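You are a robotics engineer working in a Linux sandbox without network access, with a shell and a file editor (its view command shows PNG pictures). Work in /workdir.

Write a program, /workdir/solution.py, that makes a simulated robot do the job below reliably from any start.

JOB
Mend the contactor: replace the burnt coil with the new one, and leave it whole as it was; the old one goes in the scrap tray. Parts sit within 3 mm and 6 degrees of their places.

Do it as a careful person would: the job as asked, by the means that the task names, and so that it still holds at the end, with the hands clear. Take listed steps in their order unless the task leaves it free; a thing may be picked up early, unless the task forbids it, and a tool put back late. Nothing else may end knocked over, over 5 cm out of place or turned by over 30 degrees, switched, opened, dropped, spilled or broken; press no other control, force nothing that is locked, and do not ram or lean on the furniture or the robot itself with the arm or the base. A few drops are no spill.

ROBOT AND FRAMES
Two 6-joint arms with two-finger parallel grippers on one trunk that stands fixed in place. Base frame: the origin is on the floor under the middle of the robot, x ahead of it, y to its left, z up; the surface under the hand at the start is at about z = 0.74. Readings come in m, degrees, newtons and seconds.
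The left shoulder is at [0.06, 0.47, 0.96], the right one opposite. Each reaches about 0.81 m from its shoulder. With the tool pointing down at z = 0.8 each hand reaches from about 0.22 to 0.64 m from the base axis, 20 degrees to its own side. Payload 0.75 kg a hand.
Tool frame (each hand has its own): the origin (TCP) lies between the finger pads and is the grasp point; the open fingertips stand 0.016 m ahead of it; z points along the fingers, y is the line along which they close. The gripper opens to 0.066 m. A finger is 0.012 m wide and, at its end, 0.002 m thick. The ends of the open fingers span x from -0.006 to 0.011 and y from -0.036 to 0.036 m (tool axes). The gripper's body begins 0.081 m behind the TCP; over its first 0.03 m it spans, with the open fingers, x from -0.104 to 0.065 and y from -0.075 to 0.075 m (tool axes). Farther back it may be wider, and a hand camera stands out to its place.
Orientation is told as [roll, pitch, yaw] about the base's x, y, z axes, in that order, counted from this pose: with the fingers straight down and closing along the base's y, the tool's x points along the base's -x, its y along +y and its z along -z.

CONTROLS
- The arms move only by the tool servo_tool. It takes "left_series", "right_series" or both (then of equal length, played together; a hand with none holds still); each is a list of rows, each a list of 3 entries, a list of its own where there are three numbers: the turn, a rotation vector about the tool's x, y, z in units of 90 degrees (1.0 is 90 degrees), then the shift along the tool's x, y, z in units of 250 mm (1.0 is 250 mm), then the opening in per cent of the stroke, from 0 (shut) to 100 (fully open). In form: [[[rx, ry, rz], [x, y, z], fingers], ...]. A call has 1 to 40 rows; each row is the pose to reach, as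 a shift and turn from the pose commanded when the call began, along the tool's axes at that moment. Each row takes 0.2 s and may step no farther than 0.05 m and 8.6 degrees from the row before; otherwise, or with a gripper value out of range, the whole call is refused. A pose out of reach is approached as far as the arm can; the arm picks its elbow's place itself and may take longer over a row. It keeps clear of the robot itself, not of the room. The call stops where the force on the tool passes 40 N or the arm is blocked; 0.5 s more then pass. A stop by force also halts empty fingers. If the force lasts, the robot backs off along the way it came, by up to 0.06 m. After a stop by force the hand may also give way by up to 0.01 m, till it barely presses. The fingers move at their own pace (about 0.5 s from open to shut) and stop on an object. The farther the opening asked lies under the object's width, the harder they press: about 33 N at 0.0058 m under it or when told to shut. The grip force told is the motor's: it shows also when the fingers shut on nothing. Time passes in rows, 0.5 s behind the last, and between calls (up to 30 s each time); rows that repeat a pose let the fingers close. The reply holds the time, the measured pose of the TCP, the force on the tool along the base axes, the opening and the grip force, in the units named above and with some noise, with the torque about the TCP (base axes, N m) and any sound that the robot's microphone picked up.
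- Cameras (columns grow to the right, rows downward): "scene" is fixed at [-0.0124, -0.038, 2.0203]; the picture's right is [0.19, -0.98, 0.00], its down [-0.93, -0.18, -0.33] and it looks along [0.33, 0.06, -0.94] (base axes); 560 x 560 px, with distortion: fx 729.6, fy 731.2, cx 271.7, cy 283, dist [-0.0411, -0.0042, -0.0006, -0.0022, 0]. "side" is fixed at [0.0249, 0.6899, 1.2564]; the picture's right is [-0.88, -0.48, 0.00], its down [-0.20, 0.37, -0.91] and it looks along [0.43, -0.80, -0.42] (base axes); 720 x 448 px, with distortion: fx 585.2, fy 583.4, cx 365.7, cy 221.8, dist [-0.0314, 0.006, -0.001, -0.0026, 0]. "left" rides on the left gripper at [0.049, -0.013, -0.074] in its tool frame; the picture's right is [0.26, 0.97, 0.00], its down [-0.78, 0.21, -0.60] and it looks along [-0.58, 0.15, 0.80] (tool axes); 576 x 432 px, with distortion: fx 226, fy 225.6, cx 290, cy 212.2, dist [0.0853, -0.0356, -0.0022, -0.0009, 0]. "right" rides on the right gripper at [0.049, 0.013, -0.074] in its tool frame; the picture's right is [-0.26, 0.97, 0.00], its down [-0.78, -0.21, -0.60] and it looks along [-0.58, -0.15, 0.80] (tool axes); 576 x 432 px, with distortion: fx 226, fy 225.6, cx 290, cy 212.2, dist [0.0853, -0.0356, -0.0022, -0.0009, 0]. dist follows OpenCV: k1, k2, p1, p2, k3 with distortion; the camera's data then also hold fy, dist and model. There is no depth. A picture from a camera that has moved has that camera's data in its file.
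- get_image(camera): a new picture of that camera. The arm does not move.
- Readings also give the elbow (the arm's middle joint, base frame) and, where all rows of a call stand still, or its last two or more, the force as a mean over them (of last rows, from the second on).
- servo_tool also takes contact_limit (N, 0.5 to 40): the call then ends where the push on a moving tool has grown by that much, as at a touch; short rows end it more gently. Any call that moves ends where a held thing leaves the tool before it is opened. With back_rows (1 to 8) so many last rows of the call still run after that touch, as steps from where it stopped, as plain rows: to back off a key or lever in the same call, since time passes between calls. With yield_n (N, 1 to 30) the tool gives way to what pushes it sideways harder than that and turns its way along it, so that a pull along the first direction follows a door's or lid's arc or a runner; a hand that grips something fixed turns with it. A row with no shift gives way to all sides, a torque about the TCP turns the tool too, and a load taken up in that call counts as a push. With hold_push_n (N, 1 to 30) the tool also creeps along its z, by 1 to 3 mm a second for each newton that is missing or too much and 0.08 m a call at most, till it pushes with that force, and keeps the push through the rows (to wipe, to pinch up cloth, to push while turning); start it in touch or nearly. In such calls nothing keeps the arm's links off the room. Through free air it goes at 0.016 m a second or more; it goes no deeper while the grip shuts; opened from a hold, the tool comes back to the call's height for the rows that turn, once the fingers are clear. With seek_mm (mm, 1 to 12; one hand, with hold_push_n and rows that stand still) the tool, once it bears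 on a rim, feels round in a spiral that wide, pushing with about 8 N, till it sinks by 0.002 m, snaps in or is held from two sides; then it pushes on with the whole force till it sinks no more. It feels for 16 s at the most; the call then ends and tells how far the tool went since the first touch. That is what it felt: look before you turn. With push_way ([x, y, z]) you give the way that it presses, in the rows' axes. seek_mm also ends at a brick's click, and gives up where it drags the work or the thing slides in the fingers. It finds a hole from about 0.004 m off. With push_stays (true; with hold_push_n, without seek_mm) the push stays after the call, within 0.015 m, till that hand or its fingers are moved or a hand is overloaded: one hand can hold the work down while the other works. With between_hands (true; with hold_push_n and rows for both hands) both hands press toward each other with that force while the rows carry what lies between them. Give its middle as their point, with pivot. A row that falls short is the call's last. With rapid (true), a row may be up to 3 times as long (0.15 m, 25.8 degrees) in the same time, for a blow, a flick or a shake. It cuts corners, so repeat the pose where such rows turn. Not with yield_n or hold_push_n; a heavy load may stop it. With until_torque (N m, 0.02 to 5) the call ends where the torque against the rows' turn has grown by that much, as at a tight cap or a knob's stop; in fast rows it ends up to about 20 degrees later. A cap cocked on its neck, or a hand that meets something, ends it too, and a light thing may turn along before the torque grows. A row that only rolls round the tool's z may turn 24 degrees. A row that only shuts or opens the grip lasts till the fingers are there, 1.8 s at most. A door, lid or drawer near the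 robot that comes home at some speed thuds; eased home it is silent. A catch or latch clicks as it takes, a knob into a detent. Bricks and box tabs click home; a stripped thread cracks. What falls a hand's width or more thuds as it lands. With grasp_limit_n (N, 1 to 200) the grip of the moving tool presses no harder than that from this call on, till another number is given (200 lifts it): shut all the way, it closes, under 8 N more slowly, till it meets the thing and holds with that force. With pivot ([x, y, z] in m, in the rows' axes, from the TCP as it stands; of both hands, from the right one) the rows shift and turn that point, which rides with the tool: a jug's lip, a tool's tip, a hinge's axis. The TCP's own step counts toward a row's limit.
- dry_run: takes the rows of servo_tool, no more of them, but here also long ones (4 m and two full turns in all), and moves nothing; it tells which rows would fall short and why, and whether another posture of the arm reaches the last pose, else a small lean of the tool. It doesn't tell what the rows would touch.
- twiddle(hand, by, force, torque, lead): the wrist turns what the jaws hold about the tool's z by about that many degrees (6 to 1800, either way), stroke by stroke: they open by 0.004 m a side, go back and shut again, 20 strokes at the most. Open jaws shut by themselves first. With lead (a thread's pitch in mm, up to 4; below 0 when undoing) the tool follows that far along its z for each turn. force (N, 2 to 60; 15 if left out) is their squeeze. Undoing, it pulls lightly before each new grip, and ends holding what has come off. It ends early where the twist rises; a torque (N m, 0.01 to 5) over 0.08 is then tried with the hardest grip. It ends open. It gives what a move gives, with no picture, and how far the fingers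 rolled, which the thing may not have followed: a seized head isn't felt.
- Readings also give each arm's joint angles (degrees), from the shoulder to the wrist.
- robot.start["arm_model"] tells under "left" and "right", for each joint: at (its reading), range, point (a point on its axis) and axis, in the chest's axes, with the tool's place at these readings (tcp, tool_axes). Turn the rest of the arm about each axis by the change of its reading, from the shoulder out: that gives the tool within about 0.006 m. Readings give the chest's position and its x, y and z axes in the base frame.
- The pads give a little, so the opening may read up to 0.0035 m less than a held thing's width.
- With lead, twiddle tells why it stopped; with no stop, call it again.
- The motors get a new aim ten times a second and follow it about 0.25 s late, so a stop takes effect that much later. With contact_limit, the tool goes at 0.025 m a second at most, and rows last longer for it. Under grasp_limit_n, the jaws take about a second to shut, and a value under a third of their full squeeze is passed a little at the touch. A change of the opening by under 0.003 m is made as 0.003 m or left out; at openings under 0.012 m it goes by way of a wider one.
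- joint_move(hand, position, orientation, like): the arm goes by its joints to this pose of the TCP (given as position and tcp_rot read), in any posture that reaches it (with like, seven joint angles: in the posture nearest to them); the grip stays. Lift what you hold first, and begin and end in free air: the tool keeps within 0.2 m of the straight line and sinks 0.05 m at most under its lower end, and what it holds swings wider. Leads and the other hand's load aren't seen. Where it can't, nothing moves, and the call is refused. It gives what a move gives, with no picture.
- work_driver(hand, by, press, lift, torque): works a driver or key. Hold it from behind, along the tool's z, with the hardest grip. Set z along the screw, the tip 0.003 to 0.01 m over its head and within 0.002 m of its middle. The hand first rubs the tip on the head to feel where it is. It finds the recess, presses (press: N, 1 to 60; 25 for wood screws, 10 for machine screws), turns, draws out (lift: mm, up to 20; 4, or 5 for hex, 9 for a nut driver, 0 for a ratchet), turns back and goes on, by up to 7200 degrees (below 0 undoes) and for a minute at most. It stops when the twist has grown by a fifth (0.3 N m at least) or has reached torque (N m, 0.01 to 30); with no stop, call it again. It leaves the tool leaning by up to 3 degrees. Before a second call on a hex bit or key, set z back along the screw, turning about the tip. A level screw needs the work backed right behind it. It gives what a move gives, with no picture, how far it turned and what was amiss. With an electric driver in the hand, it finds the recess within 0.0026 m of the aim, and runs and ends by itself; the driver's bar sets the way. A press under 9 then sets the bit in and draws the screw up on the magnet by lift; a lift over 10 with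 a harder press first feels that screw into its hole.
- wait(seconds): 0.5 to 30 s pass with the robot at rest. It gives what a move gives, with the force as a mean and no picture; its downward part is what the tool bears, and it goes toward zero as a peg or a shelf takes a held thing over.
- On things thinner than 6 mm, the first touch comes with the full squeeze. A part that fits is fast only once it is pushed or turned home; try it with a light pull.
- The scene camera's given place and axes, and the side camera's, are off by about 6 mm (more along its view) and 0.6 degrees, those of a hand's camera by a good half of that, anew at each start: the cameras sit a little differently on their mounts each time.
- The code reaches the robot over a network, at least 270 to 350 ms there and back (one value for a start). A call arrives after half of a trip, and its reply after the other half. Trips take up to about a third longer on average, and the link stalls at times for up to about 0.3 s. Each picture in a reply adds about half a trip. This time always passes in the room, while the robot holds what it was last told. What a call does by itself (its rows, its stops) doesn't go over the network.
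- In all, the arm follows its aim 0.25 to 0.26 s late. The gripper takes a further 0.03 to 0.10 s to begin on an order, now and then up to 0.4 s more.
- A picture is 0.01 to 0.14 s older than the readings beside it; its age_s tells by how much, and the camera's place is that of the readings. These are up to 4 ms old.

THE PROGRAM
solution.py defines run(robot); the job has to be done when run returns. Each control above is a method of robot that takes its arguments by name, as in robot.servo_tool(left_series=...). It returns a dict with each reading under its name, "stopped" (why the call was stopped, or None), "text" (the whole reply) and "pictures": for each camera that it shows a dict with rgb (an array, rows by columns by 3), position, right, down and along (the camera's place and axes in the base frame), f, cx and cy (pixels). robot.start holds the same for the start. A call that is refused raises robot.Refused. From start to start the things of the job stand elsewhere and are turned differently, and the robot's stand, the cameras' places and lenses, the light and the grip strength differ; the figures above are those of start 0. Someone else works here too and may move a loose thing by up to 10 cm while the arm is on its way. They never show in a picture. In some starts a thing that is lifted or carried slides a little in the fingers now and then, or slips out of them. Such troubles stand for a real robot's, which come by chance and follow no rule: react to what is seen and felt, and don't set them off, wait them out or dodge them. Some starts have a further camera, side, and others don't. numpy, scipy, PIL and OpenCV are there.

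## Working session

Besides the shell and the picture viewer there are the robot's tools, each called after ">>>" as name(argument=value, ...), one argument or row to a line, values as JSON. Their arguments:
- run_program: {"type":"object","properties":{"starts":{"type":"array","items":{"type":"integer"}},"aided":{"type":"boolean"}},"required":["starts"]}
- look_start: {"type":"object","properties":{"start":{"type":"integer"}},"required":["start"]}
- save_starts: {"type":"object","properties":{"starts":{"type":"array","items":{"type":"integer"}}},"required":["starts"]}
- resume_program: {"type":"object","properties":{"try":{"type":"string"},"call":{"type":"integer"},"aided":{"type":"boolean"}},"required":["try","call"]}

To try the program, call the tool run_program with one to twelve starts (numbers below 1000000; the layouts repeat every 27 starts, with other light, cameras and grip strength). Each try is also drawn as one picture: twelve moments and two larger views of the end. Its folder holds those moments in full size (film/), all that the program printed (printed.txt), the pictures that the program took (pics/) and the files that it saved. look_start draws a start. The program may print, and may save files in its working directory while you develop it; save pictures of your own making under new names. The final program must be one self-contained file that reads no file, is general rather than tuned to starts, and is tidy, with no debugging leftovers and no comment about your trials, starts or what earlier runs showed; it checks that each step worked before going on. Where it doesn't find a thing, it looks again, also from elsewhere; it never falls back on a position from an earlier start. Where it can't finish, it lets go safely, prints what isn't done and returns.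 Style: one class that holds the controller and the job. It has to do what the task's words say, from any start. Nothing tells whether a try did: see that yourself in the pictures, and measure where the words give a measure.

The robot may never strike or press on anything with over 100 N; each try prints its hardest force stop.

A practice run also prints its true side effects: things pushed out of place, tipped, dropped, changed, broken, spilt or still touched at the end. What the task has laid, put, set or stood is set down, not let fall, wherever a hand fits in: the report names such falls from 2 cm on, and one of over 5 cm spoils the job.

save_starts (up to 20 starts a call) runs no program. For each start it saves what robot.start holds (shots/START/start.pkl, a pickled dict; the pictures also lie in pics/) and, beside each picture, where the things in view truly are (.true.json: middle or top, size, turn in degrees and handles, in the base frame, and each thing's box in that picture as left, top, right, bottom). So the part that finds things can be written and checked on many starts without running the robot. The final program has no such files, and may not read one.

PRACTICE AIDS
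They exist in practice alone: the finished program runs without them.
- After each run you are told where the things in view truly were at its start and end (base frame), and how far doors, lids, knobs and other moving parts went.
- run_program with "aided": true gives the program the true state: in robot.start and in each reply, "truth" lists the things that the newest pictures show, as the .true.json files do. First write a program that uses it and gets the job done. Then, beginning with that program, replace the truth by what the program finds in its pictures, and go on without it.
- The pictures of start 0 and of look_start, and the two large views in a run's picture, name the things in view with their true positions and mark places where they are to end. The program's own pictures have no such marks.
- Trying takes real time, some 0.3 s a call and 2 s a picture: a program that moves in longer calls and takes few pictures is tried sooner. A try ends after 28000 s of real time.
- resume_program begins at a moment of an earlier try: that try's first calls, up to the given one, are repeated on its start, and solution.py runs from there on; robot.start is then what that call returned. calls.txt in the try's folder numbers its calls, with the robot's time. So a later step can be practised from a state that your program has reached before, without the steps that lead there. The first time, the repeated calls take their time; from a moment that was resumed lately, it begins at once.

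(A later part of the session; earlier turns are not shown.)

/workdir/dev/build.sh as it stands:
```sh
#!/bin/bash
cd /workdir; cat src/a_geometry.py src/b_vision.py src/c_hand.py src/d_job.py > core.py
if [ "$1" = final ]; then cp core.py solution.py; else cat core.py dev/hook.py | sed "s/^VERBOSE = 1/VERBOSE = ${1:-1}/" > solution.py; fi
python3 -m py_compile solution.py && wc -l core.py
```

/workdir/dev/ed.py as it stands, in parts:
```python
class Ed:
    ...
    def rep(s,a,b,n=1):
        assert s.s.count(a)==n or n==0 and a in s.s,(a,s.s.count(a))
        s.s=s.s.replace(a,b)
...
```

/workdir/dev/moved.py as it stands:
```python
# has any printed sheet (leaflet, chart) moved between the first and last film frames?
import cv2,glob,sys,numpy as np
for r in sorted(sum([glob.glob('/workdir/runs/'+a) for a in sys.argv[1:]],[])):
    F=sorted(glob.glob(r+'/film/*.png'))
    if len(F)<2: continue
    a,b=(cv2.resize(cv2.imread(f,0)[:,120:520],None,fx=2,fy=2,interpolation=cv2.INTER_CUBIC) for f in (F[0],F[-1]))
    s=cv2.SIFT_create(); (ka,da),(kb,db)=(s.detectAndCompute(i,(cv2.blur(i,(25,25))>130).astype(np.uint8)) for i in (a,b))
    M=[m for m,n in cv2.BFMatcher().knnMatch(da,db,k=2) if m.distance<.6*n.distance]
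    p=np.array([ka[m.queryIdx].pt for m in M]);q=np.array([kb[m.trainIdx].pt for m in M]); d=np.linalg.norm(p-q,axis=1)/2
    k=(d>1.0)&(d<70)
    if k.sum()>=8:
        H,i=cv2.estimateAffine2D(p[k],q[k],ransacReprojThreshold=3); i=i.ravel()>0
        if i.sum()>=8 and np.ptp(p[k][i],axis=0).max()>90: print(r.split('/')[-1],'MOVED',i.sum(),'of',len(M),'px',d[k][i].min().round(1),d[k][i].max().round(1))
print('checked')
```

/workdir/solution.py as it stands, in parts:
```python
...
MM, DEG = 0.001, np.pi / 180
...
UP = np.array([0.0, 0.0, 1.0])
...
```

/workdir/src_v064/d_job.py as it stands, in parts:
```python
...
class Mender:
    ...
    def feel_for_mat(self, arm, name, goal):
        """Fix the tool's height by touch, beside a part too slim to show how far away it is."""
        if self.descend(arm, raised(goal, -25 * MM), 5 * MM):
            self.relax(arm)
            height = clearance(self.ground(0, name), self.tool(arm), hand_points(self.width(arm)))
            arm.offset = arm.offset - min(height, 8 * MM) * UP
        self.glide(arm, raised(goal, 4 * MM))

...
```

```bash
cd /workdir; python3 dev/moved.py '065*'; grep -v '^   fit\|mount' runs/065_start286/log.txt | grep -B14 -A4 "Trouble: stopped" | cut -c1-215
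```

```text
checked
     mv t=294 nudge n=1 z=45.5 e=[-2.14  1.31  1.83] want=[ 0.    0.    0.   -1.96  0.28  1.69] miss=[ 0.12 -0.13 -0.09 -0.24  0.42  0.41] F=[0.1, 1.5, -7.9]
     mv t=295 nudge n=1 z=46.0 e=[-2.04  1.14  0.78] want=[-0.27  0.    0.   -0.45  0.    0.32] miss=[ 0.22 -0.06  0.04  0.45  0.04 -0.32] F=[0.4, 3.2, -7.4]
     mv t=296 nudge n=1 z=45.3 e=[ 2.14 -0.16  0.46] want=[ 0.    0.    0.   -0.8  -0.64  0.66] miss=[-0.11 -0.04 -0.08 -0.19 -0.28  0.04] F=[1.6, 2.9, -6.6]
     mv t=300 nudge n=1 z=41.1 e=[ 0.23 -0.5  -1.11] want=[0.   0.48 0.   0.   0.28 0.7 ] miss=[-0.02  0.1   0.02 -0.   -0.08  0.1 ] F=[-3.6, -6.5, 4.7]
     mv t=301 nudge n=1 z=36.8 e=[-0.03  0.2  -0.68] want=[ 0.    0.56  0.    2.4   0.   -2.61] miss=[ 0.    0.12  0.05  0.99  0.01 -0.79] F=[-3.8, -3.7, 6.3]
     mv t=302 nudge n=1 z=33.7 e=[0.12 0.44 0.49] want=[ 0.    0.49  0.    1.53  0.   -1.76] miss=[ 0.02 -0.02 -0.06 -0.02 -0.02  0.36] F=[-1.8, -3.5, 6.1]
     mv t=303 nudge n=1 z=26.9 e=[-0.43 -0.89 -1.7 ] want=[ 0.    0.68  0.    1.99  0.   -2.4 ] miss=[-0.03  0.14 -0.02 -0.68  0.08  0.9 ] F=[-4.4, -7.7, 8.4]
     mv t=304 nudge n=1 z=23.5 e=[-0.62  0.32 -0.29] want=[ 0.    0.56  0.    3.13  0.   -3.46] miss=[ 0.    0.09 -0.02  0.36  0.22 -0.44] F=[-3.6, -4.4, 6.6]
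     mv t=305 nudge n=1 z=19.5 e=[0.35 0.05 0.42] want=[ 0.    0.56  0.    1.89 -0.36 -2.01] miss=[-0.01 -0.05 -0.02 -0.18 -0.05  0.21] F=[-0.8, -6.3, 6.3]
     mv t=307 nudge n=1 z=16.4 e=[0.26 0.47 1.71] want=[ 0.    0.64  0.    2.14  0.   -2.35] miss=[-0.   -0.19 -0.04 -0.44 -0.02  0.45] F=[-1.8, -5.1, 7.9]
     mv t=308 nudge n=1 z=16.3 e=[2.01 1.81 6.5 ] want=[ 0.    0.95  0.    3.3   0.29 -3.35] miss=[-0.26 -0.56  0.04  0.59  0.55 -1.05] F=[-2.4, -7.9, 12.9]
  t=308 descend touch=True e=[ 1.88  1.62 20.32] F=[-2.4, -7.9, 12.9]
  t=310 call 168 HEARD None STOP stopped in row 3 (right hand): the force on the tool passed its limit at 40 N (the readings are from after the stop); the commanded pose is now the measured one F=[3.9, 6.6, -2.3] w=
     mv t=310 glide n=3 z=47.2 e=[ 4.84  6.03 22.24] want=[ 0.06  3.08 -1.09  2.4   0.17 -2.43] miss=[-0.28 -2.29  0.35  0.99  0.52 -0.77] F=[3.9, 6.6, -2.3]
Trouble: stopped in row 3 (right hand): the force on the tool passed its limit at 40 N (the readings are from after the stop); the commanded pose is now the measured one.
     mv t=315 glide n=4 z=74.7 e=[-1.28 -1.66 -2.46] want=[ 0.   -4.34  1.05 -8.38 -0.5   8.98] miss=[ 0.01  0.09  0.   -1.83  0.02  1.62] F=[6.8, 11.7, -11.5]
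     mv t=324 travel n=36 z=243.2 e=[-2.45  1.72  3.16] want=[-63.55 -57.84  25.74 -93.52  52.04 -66.14] miss=[ 0.34 -0.56 -0.13  0.02  0.84  0.24] F=[12.6, 1.6, 1.5]
     mv t=329 travel n=19 z=117.3 e=[ 1.13 -0.72 -2.98] want=[-60.01  44.55 -32.26  -0.29 -11.54   1.01] miss=[ 0.39  0.65 -0.46 -0.76  0.13  0.49] F=[-6.0, 14.8, 2.0]
  t=329 p30 SEARCH tray 0.88/250 [ 382.4  -100.36] up=[0. 0. 1.];
--
     mv t=461 travel n=20 z=83.5 e=[ 2.21  0.2  -0.17] want=[-55.45  46.94 -27.98  -7.89 -28.07  39.96] miss=[ 0.36  0.09 -0.08 -0.4  -0.13  0.24] F=[-6.4, 13.3, 4.2]
     mv t=464 glide n=5 z=41.7 e=[ 0.22 -0.   -0.64] want=[-0.88  5.85 -0.97 -0.12 -4.8  -0.24] miss=[ 0.1   0.14 -0.12 -0.3   0.1   0.64] F=[-7.3, 13.3, 5.0]
     mv t=466 nudge n=1 z=36.9 e=[ 0.52 -2.07  0.93] want=[ 0.    0.64  0.   -0.32 -0.56 -0.35] miss=[-0.09 -0.03 -0.11  0.02 -0.35  0.35] F=[-3.0, 6.3, 6.0]
     mv t=467 nudge n=1 z=31.9 e=[-0.69 -0.54  0.36] want=[ 0.    0.64  0.    0.2   0.   -0.54] miss=[-0.05 -0.01 -0.07 -0.19  0.11  0.34] F=[-2.1, 7.7, 5.1]
     mv t=468 nudge n=1 z=25.7 e=[-1.36  0.51 -0.02] want=[ 0.    0.78  0.    0.25 -0.79 -0.38] miss=[-0.03 -0.02  0.02 -0.26  0.31  0.38] F=[-4.8, 8.9, 5.6]
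  t=468 descend touch=False e=[-1.38  0.3   0.03] F=[-4.8, 8.9, 5.6]
     mv t=469 nudge n=1 z=25.5 e=[-1.18  0.2  -0.29] want=[ 0.    0.    0.    0.35 -0.33 -0.47] miss=[-0.01  0.05 -0.05 -0.36  0.29  0.47] F=[-4.3, 7.8, 5.4]
     mv t=470 nudge n=1 z=24.4 e=[-1.24  0.52 -1.14] want=[ 0.    0.    0.    0.38 -0.28 -0.49] miss=[ 0.01  0.15 -0.03 -0.38  0.24  0.49] F=[-7.5, 14.9, 4.7]
     mv t=471 nudge n=1 z=24.6 e=[ 1.18 -1.03  0.15] want=[ 0.    0.    0.    0.34 -0.3  -0.45] miss=[-0.02  0.03 -0.07  0.26 -0.34 -0.35] F=[0.2, 1.8, 4.1]
     mv t=472 nudge n=1 z=24.3 e=[-0.31  0.09 -0.12] want=[ 0.    0.    0.   -0.2   0.44  0.28] miss=[-0.02  0.01 -0.   -0.01  0.06 -0.08] F=[-4.7, 8.3, 3.8]
  t=474 grip 19.3 F=[0.3, -0.1, 6.7] skew=[0.41 0.26 0.01] off=[21.41 13.52  5.93] bias=[ 1.61  0.08  0.12 -5.06  1.92 -0.44]
     mv t=475 glide n=3 z=42.2 e=[-1.44  0.68 -2.13] want=[ 0.   -2.53 -0.06  0.43  2.56 -0.56] miss=[-0.04  0.23  0.05 -0.24  0.07  0.46] F=[1.0, -2.1, -9.3]
Trouble: the armature left the fingers.
  t=477 call 251 HEARD None STOP stopped in row 1 (left hand): the held thing left the tool; the commanded pose is now the measured one F=[3.5, -7.8, 0.4] w=0.0
Trouble: stopped in row 1 (left hand): the held thing left the tool; the commanded pose is now the measured one.
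     mv t=481 glide n=4 z=67.9 e=[-1.61  1.93 -4.78] want=[ 0.   -3.56 -0.54  0.58  4.06 -0.79] miss=[-0.01  0.62 -0.12 -0.08  0.45  0.09] F=[-0.4, 2.4, -10.5]
     mv t=488 travel n=21 z=243.0 e=[-0.88  0.19  3.03] want=[ 56.6  -49.92  30.15   7.77  26.8  -38.79] miss=[-0.12 -0.5  -0.16  0.19  0.46 -0.11] F=[15.0, -2.1, 0.8]
  t=488 p41 SEARCH armature 0.80/79 [297.85  60.88] up=[0. 0. 1.]; 0.80/79 [297.89  60.86] up=[0. 0. 1.]; 0.34/73 [590.58 219.48] up=[0. 0. 1.];
     mv t=494 travel n=19 z=119.2 e=[ 0.65  1.03 -1.64] want=[-58.8   46.39 -34.72  -0.03 -15.04   0.75] miss=[ 0.09  0.24 -0.07  0.09  0.18 -0.05] F=[-6.4, 15.9, 1.3]
```

```bash
cd /workdir; python3 - <<'EOF'
exec(open('/workdir/dev/ed.py').read())
with Ed('src/d_job.py') as e:
    e.rep("arm.offset = arm.offset - min(height, 8 * MM) * UP","arm.offset = arm.offset - np.clip(height, -8 * MM, 8 * MM) * UP")
EOF
dev/build.sh final; cp -r src src_v066; cp solution.py final_v066.py; tail -25 solution.py; awk 'length>108' solution.py; grep -n "pickle\|open(\|VERBOSE\|import" solution.py; sed -n 1,30p dev/moved.py
```

```text
1648 core.py
                    self.recover()
                if self.reading["time"] > deadline:
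                    break
                if step(*arguments):
                    return True
            except Exception as trouble:  # whatever it is, the hands must end empty and clear
                print(f"Trouble: {trouble}.")
                self.mishaps += 1
        return False

    def mend(self):
        """Take the steps in turn; a part that is out of the contactor does not hold up the rest."""
        undone = list(STEPS)
        for name, where in STEPS if self.persist(self.survey) else ():
            if self.persist(self.advance, name, where):
                undone.remove((name, where))
            elif where == "seat" or self.is_over_base(name, {**self.lost, **self.others()}[name]):
                break
        self.persist(self.withdraw)
        if undone:
            print("Not done:", ", ".join(f"{name} to {where}" for name, where in undone))


def run(robot):
    Mender(robot).mend()
7:from contextlib import suppress
8:from operator import itemgetter
9:from types import SimpleNamespace
11:import cv2
12:import numpy as np
13:from scipy.spatial.transform import Rotation
# has any printed sheet (leaflet, chart) moved between the first and last film frames?
import cv2,glob,sys,numpy as np
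for r in sorted(sum([glob.glob('/workdir/runs/'+a) for a in sys.argv[1:]],[])):
    F=sorted(glob.glob(r+'/film/*.png'))
    if len(F)<2: continue
    a,b=(cv2.resize(cv2.imread(f,0)[:,120:520],None,fx=2,fy=2,interpolation=cv2.INTER_CUBIC) for f in (F[0],F[-1]))
    s=cv2.SIFT_create(); (ka,da),(kb,db)=(s.detectAndCompute(i,(cv2.blur(i,(25,25))>130).astype(np.uint8)) for i in (a,b))
    M=[m for m,n in cv2.BFMatcher().knnMatch(da,db,k=2) if m.distance<.6*n.distance]
    p=np.array([ka[m.queryIdx].pt for m in M]);q=np.array([kb[m.trainIdx].pt for m in M]); d=np.linalg.norm(p-q,axis=1)/2
    k=(d>1.0)&(d<70)
    if k.sum()>=8:
        H,i=cv2.estimateAffine2D(p[k],q[k],ransacReprojThreshold=3); i=i.ravel()>0
        if i.sum()>=8 and np.ptp(p[k][i],axis=0).max()>90: print(r.split('/')[-1],'MOVED',i.sum(),'of',len(M),'px',d[k][i].min().round(1),d[k][i].max().round(1))
print('checked')
```

>>> run_program(
  starts=[294,295,296,297,298,299,300,301,302,303,304,305],
)

```text
start 294: the program ran to its end; ended at 446 s after 265 calls; force stops 0; side effects: none; picture: runs/066_start294/film.png
truly, at the start (base frame, m): new coil middle [0.368, 0.007, 0.755], turned -56.0 degrees; arc cover middle [0.5, 0.095, 0.809], turned -90.0 degrees; burnt coil middle [0.5, 0.095, 0.767], turned -90.0 degrees; scrap tray top [0.501, -0.059, 0.744], turned -38.0 degrees; scrap tray middle [0.501, -0.059, 0.755], turned -38.0 degrees; brown plug middle [0.385, -0.321, 0.746], turned -90.0 degrees; blue plug middle [0.425, -0.321, 0.746], turned -90.0 degrees; green plug middle [0.345, -0.333, 0.746], turned -90.0 degrees; grey plug middle [0.305, -0.345, 0.746], turned -90.0 degrees; black plug middle [0.465, -0.333, 0.746], turned -90.0 degrees
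truly, at the end (base frame, m): new coil middle [0.501, 0.095, 0.767], turned -90.0 degrees; arc cover middle [0.5, 0.095, 0.809], turned -90.0 degrees; burnt coil middle [0.5, -0.059, 0.759], turned -53.0 degrees; scrap tray top [0.501, -0.059, 0.744], turned -38.0 degrees; grey plug middle [0.305, -0.345, 0.746], turned -90.0 degrees; green plug middle [0.345, -0.333, 0.746], turned -90.0 degrees; brown plug middle [0.385, -0.321, 0.746], turned -90.0 degrees; blue plug middle [0.425, -0.321, 0.746], turned -90.0 degrees; black plug middle [0.465, -0.333, 0.746], turned -90.0 degrees

start 295: the program ran to its end; ended at 444 s after 259 calls; force stops 0; side effects: none; picture: runs/066_start295/film.png
truly, at the start (base frame, m): new coil middle [0.528, -0.039, 0.755], turned 29.0 degrees; arc cover middle [0.5, 0.145, 0.809], turned -90.0 degrees; burnt coil middle [0.5, 0.145, 0.767], turned -90.0 degrees; scrap tray top [0.356, -0.087, 0.744], turned -142.0 degrees; scrap tray middle [0.356, -0.087, 0.755], turned -142.0 degrees; brown plug middle [0.385, -0.271, 0.746], turned -90.0 degrees; green plug middle [0.345, -0.283, 0.746], turned -90.0 degrees; blue plug middle [0.425, -0.271, 0.746], turned -90.0 degrees; grey plug middle [0.305, -0.295, 0.746], turned -90.0 degrees; black plug middle [0.465, -0.283, 0.746], turned -90.0 degrees; leaflet middle [0.708, 0.123, 0.873], turned -99.0 degrees
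truly, at the end (base frame, m): new coil middle [0.5, 0.146, 0.767], turned -90.0 degrees; arc cover middle [0.5, 0.145, 0.809], turned -90.0 degrees; burnt coil middle [0.356, -0.085, 0.759], turned -52.0 degrees; scrap tray top [0.356, -0.087, 0.744], turned -142.0 degrees; grey plug middle [0.305, -0.295, 0.746], turned -90.0 degrees; green plug middle [0.345, -0.283, 0.746], turned -90.0 degrees; brown plug middle [0.385, -0.271, 0.746], turned -90.0 degrees; blue plug middle [0.425, -0.271, 0.746], turned -90.0 degrees; black plug middle [0.465, -0.283, 0.746], turned -90.0 degrees

start 296: the program ran to its end; ended at 416 s after 263 calls; force stops 0; side effects: none; picture: runs/066_start296/film.png
truly, at the start (base frame, m): new coil middle [0.316, -0.001, 0.755], turned -69.0 degrees; arc cover middle [0.45, 0.095, 0.809], turned -90.0 degrees; burnt coil middle [0.45, 0.095, 0.767], turned -90.0 degrees; scrap tray top [0.455, -0.12, 0.744], turned -90.0 degrees; scrap tray middle [0.455, -0.12, 0.755], turned -90.0 degrees; brown plug middle [0.335, -0.321, 0.746], turned -90.0 degrees; blue plug middle [0.375, -0.321, 0.746], turned -90.0 degrees; green plug middle [0.295, -0.333, 0.746], turned -90.0 degrees; black plug middle [0.415, -0.333, 0.746], turned -90.0 degrees; grey plug middle [0.255, -0.345, 0.746], turned -90.0 degrees; leaflet middle [0.689, 0.028, 0.873], turned -90.0 degrees
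truly, at the end (base frame, m): new coil middle [0.45, 0.095, 0.767], turned -90.0 degrees; arc cover middle [0.45, 0.095, 0.809], turned -90.0 degrees; burnt coil middle [0.455, -0.119, 0.759], turned -135.0 degrees; scrap tray top [0.455, -0.12, 0.744], turned -90.0 degrees; green plug middle [0.295, -0.333, 0.746], turned -90.0 degrees; grey plug middle [0.255, -0.345, 0.746], turned -90.0 degrees; brown plug middle [0.335, -0.321, 0.746], turned -90.0 degrees; blue plug middle [0.375, -0.321, 0.746], turned -90.0 degrees; black plug middle [0.415, -0.333, 0.746], turned -90.0 degrees; scrap tray middle [0.455, -0.12, 0.755], turned -90.0 degrees

start 297: the program ran to its end; ended at 451 s after 257 calls; force stops 0; side effects: none; picture: runs/066_start297/film.png
truly, at the start (base frame, m): new coil middle [0.405, -0.106, 0.755], turned -133.0 degrees; arc cover middle [0.45, 0.095, 0.809], turned -90.0 degrees; burnt coil middle [0.45, 0.095, 0.767], turned -90.0 degrees; scrap tray top [0.329, 0.059, 0.744], turned 97.0 degrees; blue plug middle [0.375, -0.321, 0.746], turned -90.0 degrees; scrap tray middle [0.329, 0.059, 0.755], turned 97.0 degrees; brown plug middle [0.335, -0.321, 0.746], turned -90.0 degrees; black plug middle [0.415, -0.333, 0.746], turned -90.0 degrees; green plug middle [0.295, -0.333, 0.746], turned -90.0 degrees; grey plug middle [0.255, -0.345, 0.746], turned -90.0 degrees; leaflet middle [0.699, 0.05, 0.873], turned -98.0 degrees
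truly, at the end (base frame, m): new coil middle [0.45, 0.095, 0.767], turned -90.0 degrees; arc cover middle [0.45, 0.095, 0.809], turned -90.0 degrees; burnt coil middle [0.328, 0.059, 0.759], turned -53.0 degrees; scrap tray top [0.329, 0.059, 0.744], turned 97.0 degrees; green plug middle [0.295, -0.333, 0.746], turned -90.0 degrees; grey plug middle [0.255, -0.345, 0.746], turned -90.0 degrees; brown plug middle [0.335, -0.321, 0.746], turned -90.0 degrees; blue plug middle [0.375, -0.321, 0.746], turned -90.0 degrees; black plug middle [0.415, -0.333, 0.746], turned -90.0 degrees; wiring chart middle [0.749, -0.42, 0.873], turned -90.0 degrees
Trouble: the carrier is not where it was expected.

start 298: the program ran to its end; ended at 1170 s after 520 calls; force stops 0; side effects: none; picture: runs/066_start298/film.png
truly, at the start (base frame, m): new coil middle [0.4, -0.048, 0.755], turned 18.0 degrees; arc cover middle [0.5, 0.195, 0.809], turned -90.0 degrees; burnt coil middle [0.5, 0.195, 0.767], turned -90.0 degrees; scrap tray top [0.505, -0.02, 0.744], turned -90.0 degrees; green plug middle [0.345, -0.233, 0.746], turned -90.0 degrees; grey plug middle [0.305, -0.245, 0.746], turned -90.0 degrees; brown plug middle [0.385, -0.221, 0.746], turned -90.0 degrees; blue plug middle [0.425, -0.221, 0.746], turned -90.0 degrees; scrap tray middle [0.505, -0.02, 0.755], turned -90.0 degrees; black plug middle [0.465, -0.233, 0.746], turned -90.0 degrees
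truly, at the end (base frame, m): new coil middle [0.501, 0.194, 0.767], turned -90.0 degrees; iron armature middle [0.5, 0.194, 0.794], turned -90.0 degrees; contact carrier middle [0.501, 0.193, 0.803], turned -90.0 degrees; arc cover middle [0.256, 0.17, 0.768], turned -63.0 degrees; burnt coil middle [0.503, -0.021, 0.759], turned -135.0 degrees; scrap tray top [0.505, -0.02, 0.744], turned -90.0 degrees; grey plug middle [0.305, -0.245, 0.746], turned -90.0 degrees; green plug middle [0.345, -0.233, 0.746], turned -90.0 degrees; brown plug middle [0.385, -0.221, 0.746], turned -90.0 degrees; blue plug middle [0.425, -0.221, 0.746], turned -90.0 degrees; black plug middle [0.465, -0.233, 0.746], turned -90.0 degrees
Trouble: the cover left the fingers.
Trouble: the burnt coil left the fingers.
Trouble: the cover is not between the fingers.
Trouble: the cover is not between the fingers.
Trouble: the cover is not between the fingers.
Trouble: the cover had to be pushed into the open.
Trouble: the cover is not between the fingers.
Trouble: the cover is not between the fingers.
Trouble: the cover is not between the fingers.
Trouble: the cover is not between the fingers.
Trouble: the cover is not between the fingers.
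Trouble: the cover is not between the fingers.
Trouble: the cover is not where it was expected.
Trouble: the cover is not where it was expected.
Not done: cover to seat

start 299: the program ran to its end; ended at 397 s after 240 calls; force stops 0; side effects: none; picture: runs/066_start299/film.png
truly, at the start (base frame, m): new coil middle [0.34, 0.041, 0.755], turned -177.0 degrees; arc cover middle [0.45, 0.095, 0.809], turned -90.0 degrees; burnt coil middle [0.45, 0.095, 0.767], turned -90.0 degrees; scrap tray top [0.412, -0.08, 0.744], turned -176.0 degrees; scrap tray middle [0.412, -0.08, 0.755], turned -176.0 degrees; leaflet middle [0.636, 0.079, 0.873], turned -82.0 degrees; brown plug middle [0.335, -0.321, 0.746], turned -90.0 degrees; blue plug middle [0.375, -0.321, 0.746], turned -90.0 degrees; green plug middle [0.295, -0.333, 0.746], turned -90.0 degrees; black plug middle [0.415, -0.333, 0.746], turned -90.0 degrees; grey plug middle [0.255, -0.345, 0.746], turned -90.0 degrees
truly, at the end (base frame, m): new coil middle [0.451, 0.095, 0.767], turned -90.0 degrees; arc cover middle [0.45, 0.095, 0.809], turned -90.0 degrees; burnt coil middle [0.411, -0.083, 0.759], turned -41.0 degrees; scrap tray top [0.412, -0.08, 0.744], turned -176.0 degrees; green plug middle [0.295, -0.333, 0.746], turned -90.0 degrees; grey plug middle [0.255, -0.345, 0.746], turned -90.0 degrees; brown plug middle [0.335, -0.321, 0.746], turned -90.0 degrees; blue plug middle [0.375, -0.321, 0.746], turned -90.0 degrees; black plug middle [0.415, -0.333, 0.746], turned -90.0 degrees; wiring chart middle [0.749, -0.42, 0.873], turned -90.0 degrees

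start 300: the program ran to its end; ended at 1077 s after 422 calls; force stops 0; side effects: none; picture: runs/066_start300/film.png
truly, at the start (base frame, m): new coil middle [0.299, -0.109, 0.755], turned -146.0 degrees; arc cover middle [0.35, -0.005, 0.809], turned -90.0 degrees; burnt coil middle [0.35, -0.005, 0.767], turned -90.0 degrees; scrap tray top [0.355, -0.22, 0.744], turned -90.0 degrees; scrap tray middle [0.355, -0.22, 0.755], turned -90.0 degrees; leaflet middle [0.572, -0.047, 0.873], turned -79.0 degrees; blue plug middle [0.275, -0.421, 0.746], turned -90.0 degrees; black plug middle [0.315, -0.433, 0.746], turned -90.0 degrees; brown plug middle [0.235, -0.421, 0.746], turned -90.0 degrees; green plug middle [0.195, -0.433, 0.746], turned -90.0 degrees
truly, at the end (base frame, m): new coil middle [0.351, -0.004, 0.767], turned -90.0 degrees; iron armature middle [0.439, -0.224, 0.748], turned -96.0 degrees; contact carrier middle [0.384, 0.157, 0.75], turned -90.0 degrees; arc cover middle [0.304, 0.176, 0.757], turned -90.0 degrees; burnt coil middle [0.368, -0.221, 0.759], turned -131.0 degrees; scrap tray top [0.356, -0.219, 0.744], turned -90.0 degrees; black plug middle [0.315, -0.433, 0.746], turned -90.0 degrees; blue plug middle [0.275, -0.421, 0.746], turned -90.0 degrees; brown plug middle [0.235, -0.421, 0.746], turned -90.0 degrees; green plug middle [0.195, -0.433, 0.746], turned -90.0 degrees; scrap tray middle [0.356, -0.219, 0.755], turned -90.0 degrees; wiring chart middle [0.649, -0.52, 0.873], turned -90.0 degrees
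Trouble: the armature left the fingers.
Trouble: the armature is not between the fingers.
Trouble: the armature is not between the fingers.
Trouble: the armature is not where it was expected.
Trouble: the armature is not where it was expected.
Trouble: the armature can't be taken as it lies.
Trouble: the armature is not where it was expected.
Trouble: the armature is not between the fingers.
Trouble: the armature can't be taken as it lies.
Trouble: the armature can't be taken as it lies.
Trouble: the armature is not where it was expected.
Trouble: the armature is not between the fingers.
Not done: armature to seat, carrier to seat, cover to seat

start 301: the program ran to its end; ended at 511 s after 300 calls; force stops 0; side effects: none; picture: runs/066_start301/film.png
truly, at the start (base frame, m): new coil middle [0.329, 0.031, 0.755], turned 119.0 degrees; arc cover middle [0.45, 0.095, 0.809], turned -90.0 degrees; burnt coil middle [0.45, 0.095, 0.767], turned -90.0 degrees; scrap tray top [0.455, -0.12, 0.744], turned -90.0 degrees; scrap tray middle [0.455, -0.12, 0.755], turned -90.0 degrees; brown plug middle [0.335, -0.321, 0.746], turned -90.0 degrees; blue plug middle [0.375, -0.321, 0.746], turned -90.0 degrees; green plug middle [0.295, -0.333, 0.746], turned -90.0 degrees; black plug middle [0.415, -0.333, 0.746], turned -90.0 degrees; grey plug middle [0.255, -0.345, 0.746], turned -90.0 degrees; leaflet middle [0.654, 0.084, 0.873], turned -92.0 degrees
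truly, at the end (base frame, m): new coil middle [0.451, 0.094, 0.767], turned -90.0 degrees; arc cover middle [0.45, 0.095, 0.809], turned -90.0 degrees; burnt coil middle [0.455, -0.12, 0.759], turned -136.0 degrees; scrap tray top [0.455, -0.12, 0.744], turned -90.0 degrees; green plug middle [0.295, -0.333, 0.746], turned -90.0 degrees; grey plug middle [0.255, -0.345, 0.746], turned -90.0 degrees; brown plug middle [0.335, -0.321, 0.746], turned -90.0 degrees; blue plug middle [0.375, -0.321, 0.746], turned -90.0 degrees; black plug middle [0.415, -0.333, 0.746], turned -90.0 degrees; scrap tray middle [0.455, -0.12, 0.755], turned -90.0 degrees
Trouble: the cover is not where it was expected.
Trouble: the cover is wedged askew in the fingers.

start 302: the program ran to its end; ended at 527 s after 273 calls; force stops 0; side effects: none; picture: runs/066_start302/film.png
truly, at the start (base frame, m): new coil middle [0.353, 0.118, 0.755], turned -172.0 degrees; arc cover middle [0.45, 0.045, 0.809], turned -90.0 degrees; burnt coil middle [0.45, 0.045, 0.767], turned -90.0 degrees; scrap tray top [0.455, -0.17, 0.744], turned -90.0 degrees; scrap tray middle [0.455, -0.17, 0.755], turned -90.0 degrees; brown plug middle [0.335, -0.371, 0.746], turned -90.0 degrees; blue plug middle [0.375, -0.371, 0.746], turned -90.0 degrees; green plug middle [0.295, -0.383, 0.746], turned -90.0 degrees; black plug middle [0.415, -0.383, 0.746], turned -90.0 degrees; grey plug middle [0.255, -0.395, 0.746], turned -90.0 degrees; leaflet middle [0.695, 0.024, 0.873], turned -76.0 degrees
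truly, at the end (base frame, m): new coil middle [0.451, 0.045, 0.767], turned -90.0 degrees; arc cover middle [0.45, 0.045, 0.809], turned -90.0 degrees; burnt coil middle [0.454, -0.169, 0.759], turned -135.0 degrees; scrap tray top [0.455, -0.17, 0.744], turned -90.0 degrees; green plug middle [0.295, -0.383, 0.746], turned -90.0 degrees; brown plug middle [0.335, -0.371, 0.746], turned -90.0 degrees; blue plug middle [0.375, -0.371, 0.746], turned -90.0 degrees; grey plug middle [0.255, -0.395, 0.746], turned -90.0 degrees; black plug middle [0.415, -0.383, 0.746], turned -90.0 degrees; scrap tray middle [0.455, -0.17, 0.755], turned -90.0 degrees; wiring chart middle [0.749, -0.47, 0.873], turned -90.0 degrees
truly, parts that move: door lever turns from 0 (shut) to 40 (open) degrees: -0 at the start, -0 to -0 on the way, -0 at the end
Trouble: the burnt coil left the fingers.

start 303: the program ran to its end; ended at 409 s after 257 calls; force stops 0; side effects: none; picture: runs/066_start303/film.png
truly, at the start (base frame, m): new coil middle [0.476, 0.073, 0.755], turned 66.0 degrees; arc cover middle [0.35, 0.045, 0.809], turned -90.0 degrees; burnt coil middle [0.35, 0.045, 0.767], turned -90.0 degrees; scrap tray top [0.355, -0.17, 0.744], turned -90.0 degrees; scrap tray middle [0.355, -0.17, 0.755], turned -90.0 degrees; leaflet middle [0.63, -0.017, 0.873], turned -92.0 degrees; blue plug middle [0.275, -0.371, 0.746], turned -90.0 degrees; black plug middle [0.315, -0.383, 0.746], turned -90.0 degrees; brown plug middle [0.235, -0.371, 0.746], turned -90.0 degrees; green plug middle [0.195, -0.383, 0.746], turned -90.0 degrees
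truly, at the end (base frame, m): new coil middle [0.35, 0.045, 0.767], turned -90.0 degrees; arc cover middle [0.35, 0.045, 0.809], turned -90.0 degrees; burnt coil middle [0.355, -0.168, 0.759], turned -106.0 degrees; scrap tray top [0.355, -0.169, 0.744], turned -90.0 degrees; black plug middle [0.315, -0.383, 0.746], turned -90.0 degrees; blue plug middle [0.275, -0.371, 0.746], turned -90.0 degrees; brown plug middle [0.235, -0.371, 0.746], turned -90.0 degrees; green plug middle [0.195, -0.383, 0.746], turned -90.0 degrees; wiring chart middle [0.649, -0.47, 0.873], turned -90.0 degrees; scrap tray middle [0.355, -0.169, 0.755], turned -90.0 degrees

start 304: the program ran to its end; ended at 393 s after 251 calls; force stops 0; side effects: none; picture: runs/066_start304/film.png
truly, at the start (base frame, m): new coil middle [0.491, 0.188, 0.755], turned 89.0 degrees; arc cover middle [0.4, 0.145, 0.809], turned -90.0 degrees; burnt coil middle [0.4, 0.145, 0.767], turned -90.0 degrees; scrap tray top [0.405, -0.07, 0.744], turned -90.0 degrees; scrap tray middle [0.405, -0.07, 0.755], turned -90.0 degrees; brown plug middle [0.285, -0.271, 0.746], turned -90.0 degrees; blue plug middle [0.325, -0.271, 0.746], turned -90.0 degrees; green plug middle [0.245, -0.283, 0.746], turned -90.0 degrees; black plug middle [0.365, -0.283, 0.746], turned -90.0 degrees; grey plug middle [0.205, -0.295, 0.746], turned -90.0 degrees; leaflet middle [0.676, 0.123, 0.873], turned -103.0 degrees
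truly, at the end (base frame, m): new coil middle [0.4, 0.145, 0.767], turned -90.0 degrees; arc cover middle [0.4, 0.145, 0.809], turned -90.0 degrees; burnt coil middle [0.405, -0.07, 0.759], turned -135.0 degrees; scrap tray top [0.405, -0.07, 0.744], turned -90.0 degrees; black plug middle [0.365, -0.283, 0.746], turned -90.0 degrees; blue plug middle [0.325, -0.271, 0.746], turned -90.0 degrees; brown plug middle [0.285, -0.271, 0.746], turned -90.0 degrees; green plug middle [0.245, -0.283, 0.746], turned -90.0 degrees; grey plug middle [0.205, -0.295, 0.746], turned -90.0 degrees; wiring chart middle [0.699, -0.37, 0.873], turned -90.0 degrees

start 305: the program ran to its end; ended at 428 s after 256 calls; force stops 0; side effects: none; picture: runs/066_start305/film.png
truly, at the start (base frame, m): new coil middle [0.314, -0.069, 0.755], turned 100.0 degrees; arc cover middle [0.4, 0.045, 0.809], turned -90.0 degrees; burnt coil middle [0.4, 0.045, 0.767], turned -90.0 degrees; scrap tray top [0.405, -0.17, 0.744], turned -90.0 degrees; leaflet middle [0.717, 0.089, 0.873], turned -89.0 degrees; scrap tray middle [0.405, -0.17, 0.755], turned -90.0 degrees; brown plug middle [0.285, -0.371, 0.746], turned -90.0 degrees; blue plug middle [0.325, -0.371, 0.746], turned -90.0 degrees; green plug middle [0.245, -0.383, 0.746], turned -90.0 degrees
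truly, at the end (base frame, m): new coil middle [0.401, 0.045, 0.767], turned -90.0 degrees; arc cover middle [0.4, 0.045, 0.809], turned -90.0 degrees; burnt coil middle [0.403, -0.169, 0.759], turned 180.0 degrees; scrap tray top [0.405, -0.17, 0.744], turned -90.0 degrees; black plug middle [0.365, -0.383, 0.746], turned -90.0 degrees; blue plug middle [0.325, -0.371, 0.746], turned -90.0 degrees; brown plug middle [0.285, -0.371, 0.746], turned -90.0 degrees; green plug middle [0.245, -0.383, 0.746], turned -90.0 degrees; grey plug middle [0.205, -0.395, 0.746], turned -90.0 degrees; scrap tray middle [0.405, -0.17, 0.755], turned -90.0 degrees; wiring chart middle [0.699, -0.47, 0.873], turned -90.0 degrees
```

```bash
cd /workdir; cat runs/066_start298/printed.txt; ls runs/066_start298/pics | grep png | tr '\n' ' '; echo; sed -n 225,262p runs/066_start298/calls.txt | cut -c1-200
```

```text
Trouble: the cover left the fingers.
Trouble: the burnt coil left the fingers.
Trouble: the cover is not between the fingers.
Trouble: the cover is not between the fingers.
Trouble: the cover is not between the fingers.
Trouble: the cover had to be pushed into the open.
Trouble: the cover is not between the fingers.
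Trouble: the cover is not between the fingers.
Trouble: the cover is not between the fingers.
Trouble: the cover is not between the fingers.
Trouble: the cover is not between the fingers.
Trouble: the cover is not between the fingers.
Trouble: the cover is not where it was expected.
Trouble: the cover is not where it was expected.
Not done: cover to seat
000_left.png 000_right.png 000_scene.png 000_side.png 004_scene.png 007_left.png 009_left.png 029_scene.png 032_left.png 035_left.png 038_left.png 040_left.png 049_left.png 063_left.png 065_left.png 070_left.png 078_left.png 090_left.png 092_left.png 096_left.png 105_left.png 115_left.png 119_right.png 121_right.png 137_scene.png 139_left.png 143_right.png 145_right.png 155_right.png 167_right.png 169_right.png 172_right.png 180_right.png 192_right.png 196_left.png 198_left.png 209_left.png 212_left.png 216_left.png 221_left.png 236_left.png 238_left.png 241_left.png 249_left.png 251_left.png 255_left.png 260_left.png 264_left.png 274_left.png 276_left.png 278_left.png 286_left.png 288_left.png 290_left.png 301_left.png 303_left.png 306_left.png 321_scene.png 323_left.png 325_left.png 328_left.png 332_left.png 347_scene.png 349_left.png 351_left.png 354_left.png 357_left.png 371_scene.png 373_left.png 375_left.png 377_left.png 394_scene.png 396_left.png 398_left.png 402_left.png 418_scene.png 420_left.png 422_left.png 424_left.png 426_left.png 441_scene.png 443_left.png 445_left.png 447_left.png 449_left.png 464_scene.png 466_left.png 468_left.png 470_left.png 474_left.png 489_scene.png 491_left.png 493_left.png 495_left.png 498_left.png 513_scene.png 515_left.png 517_left.png 519_left.png 521_left.png 537_scene.png 539_left.png 541_left.png 543_left.png 546_right.png 553_scene.png 555_left.png 557_left.png 559_left.png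 562_right.png 
225 433.9 s servo_tool
226 435.0 s servo_tool
227 436.2 s servo_tool
228 436.5 s get_image
229 438.8 s servo_tool
230 439.8 s servo_tool
231 440.1 s get_image
232 442.2 s servo_tool
233 443.2 s servo_tool
234 446.4 s servo_tool
235 447.4 s servo_tool
236 448.5 s servo_tool
237 449.5 s servo_tool
238 450.9 s servo_tool
239 452.6 s servo_tool
240 454.1 s servo_tool
241 454.4 s get_image
242 458.7 s servo_tool
243 459.0 s get_image
244 461.5 s servo_tool
245 461.8 s get_image
246 463.5 s servo_tool
247 464.5 s servo_tool
248 465.5 s servo_tool
249 466.8 s servo_tool
250 468.1 s servo_tool
251 469.6 s servo_tool
252 469.9 s get_image
253 473.9 s servo_tool
254 474.2 s get_image
255 476.6 s servo_tool
256 476.9 s get_image
257 479.4 s servo_tool
258 480.4 s servo_tool
259 481.5 s servo_tool
260 482.5 s servo_tool
261 483.5 s servo_tool
262 484.6 s servo_tool
```

View /workdir/runs/066_start298/film.png

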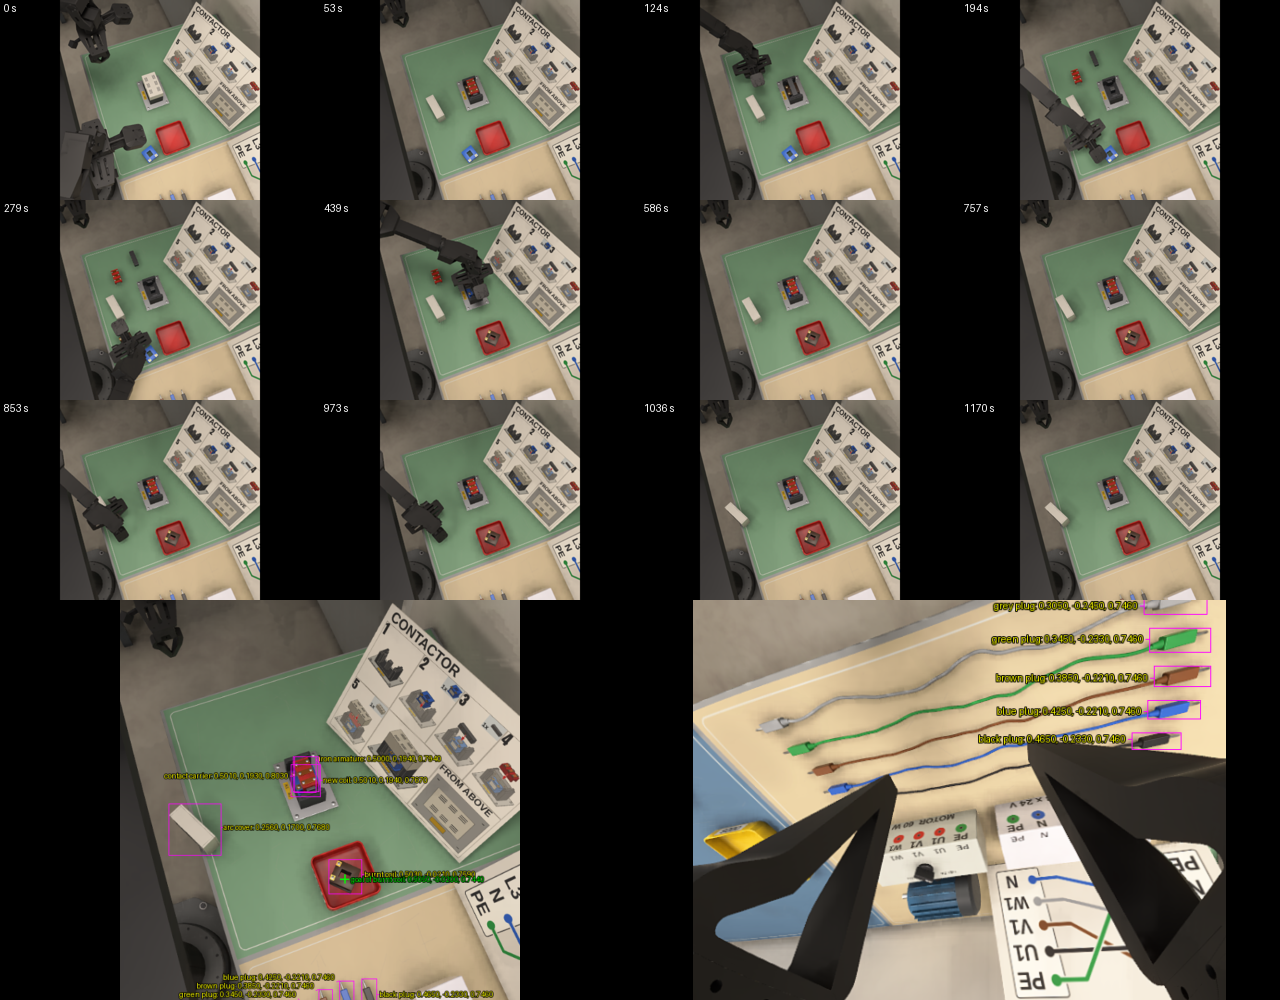

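View /workdir/runs/066_start300/film.png

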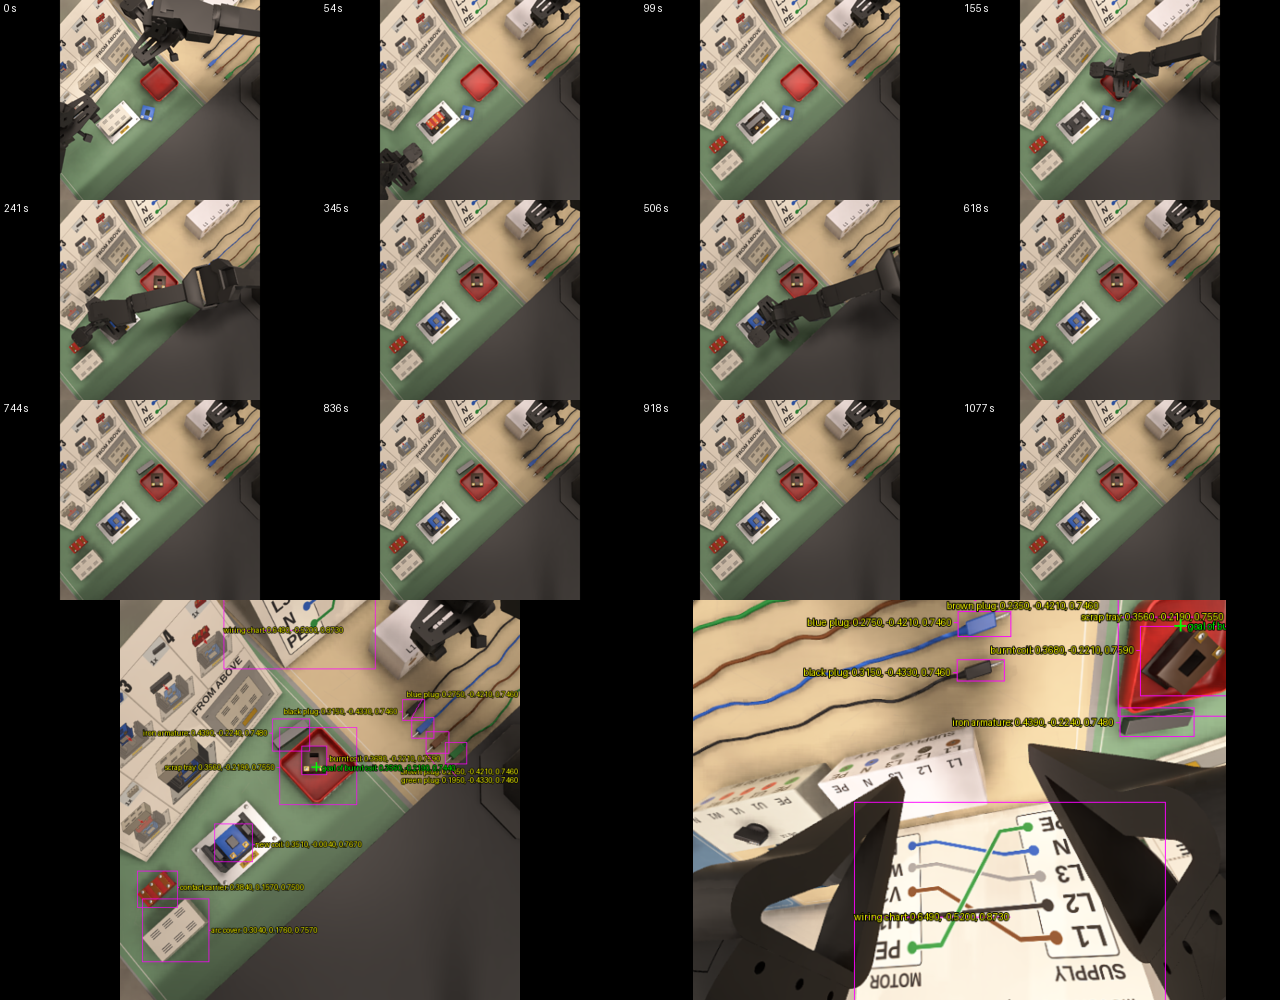

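```bash
cd /workdir; dev/build.sh 2
```

```text
1648 core.py
```

>>> run_program(
  starts=[298,300],
)

```text
start 298: the program ran to its end; ended at 444 s after 277 calls; force stops 0; side effects: none; picture: runs/067_start298/film.png
truly, at the start (base frame, m): new coil middle [0.4, -0.048, 0.755], turned 18.0 degrees; arc cover middle [0.5, 0.195, 0.809], turned -90.0 degrees; burnt coil middle [0.5, 0.195, 0.767], turned -90.0 degrees; scrap tray top [0.505, -0.02, 0.744], turned -90.0 degrees; green plug middle [0.345, -0.233, 0.746], turned -90.0 degrees; grey plug middle [0.305, -0.245, 0.746], turned -90.0 degrees; brown plug middle [0.385, -0.221, 0.746], turned -90.0 degrees; blue plug middle [0.425, -0.221, 0.746], turned -90.0 degrees; scrap tray middle [0.505, -0.02, 0.755], turned -90.0 degrees; black plug middle [0.465, -0.233, 0.746], turned -90.0 degrees
truly, at the end (base frame, m): new coil middle [0.501, 0.194, 0.767], turned -90.0 degrees; arc cover middle [0.5, 0.195, 0.809], turned -90.0 degrees; burnt coil middle [0.503, -0.019, 0.759], turned -135.0 degrees; scrap tray top [0.505, -0.02, 0.744], turned -90.0 degrees; grey plug middle [0.305, -0.245, 0.746], turned -90.0 degrees; green plug middle [0.345, -0.233, 0.746], turned -90.0 degrees; brown plug middle [0.385, -0.221, 0.746], turned -90.0 degrees; blue plug middle [0.425, -0.221, 0.746], turned -90.0 degrees; black plug middle [0.465, -0.233, 0.746], turned -90.0 degrees
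  t=436 call 273 HEARD snap STOP None F=[-2.2, 2.8, 24.5] w=0.0
END t 444.0 calls 277 pics 51 cpu 76

start 300: the program ran to its end; ended at 379 s after 230 calls; force stops 0; side effects: none; picture: runs/067_start300/film.png
truly, at the start (base frame, m): new coil middle [0.299, -0.109, 0.755], turned -146.0 degrees; arc cover middle [0.35, -0.005, 0.809], turned -90.0 degrees; burnt coil middle [0.35, -0.005, 0.767], turned -90.0 degrees; scrap tray top [0.355, -0.22, 0.744], turned -90.0 degrees; scrap tray middle [0.355, -0.22, 0.755], turned -90.0 degrees; leaflet middle [0.572, -0.047, 0.873], turned -79.0 degrees; blue plug middle [0.275, -0.421, 0.746], turned -90.0 degrees; black plug middle [0.315, -0.433, 0.746], turned -90.0 degrees; brown plug middle [0.235, -0.421, 0.746], turned -90.0 degrees; green plug middle [0.195, -0.433, 0.746], turned -90.0 degrees
truly, at the end (base frame, m): new coil middle [0.35, -0.005, 0.767], turned -90.0 degrees; arc cover middle [0.35, -0.005, 0.809], turned -90.0 degrees; burnt coil middle [0.367, -0.219, 0.759], turned -135.0 degrees; scrap tray top [0.356, -0.219, 0.744], turned -90.0 degrees; black plug middle [0.315, -0.433, 0.746], turned -90.0 degrees; blue plug middle [0.275, -0.421, 0.746], turned -90.0 degrees; brown plug middle [0.235, -0.421, 0.746], turned -90.0 degrees; green plug middle [0.195, -0.433, 0.746], turned -90.0 degrees; grey plug middle [0.155, -0.445, 0.746], turned -90.0 degrees; scrap tray middle [0.356, -0.219, 0.755], turned -90.0 degrees; wiring chart middle [0.649, -0.52, 0.873], turned -90.0 degrees
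  t=369 call 226 HEARD snap STOP None F=[-7.1, 14.4, 21.9] w=0.0
END t 379.1 calls 230 pics 43 cpu 54
```

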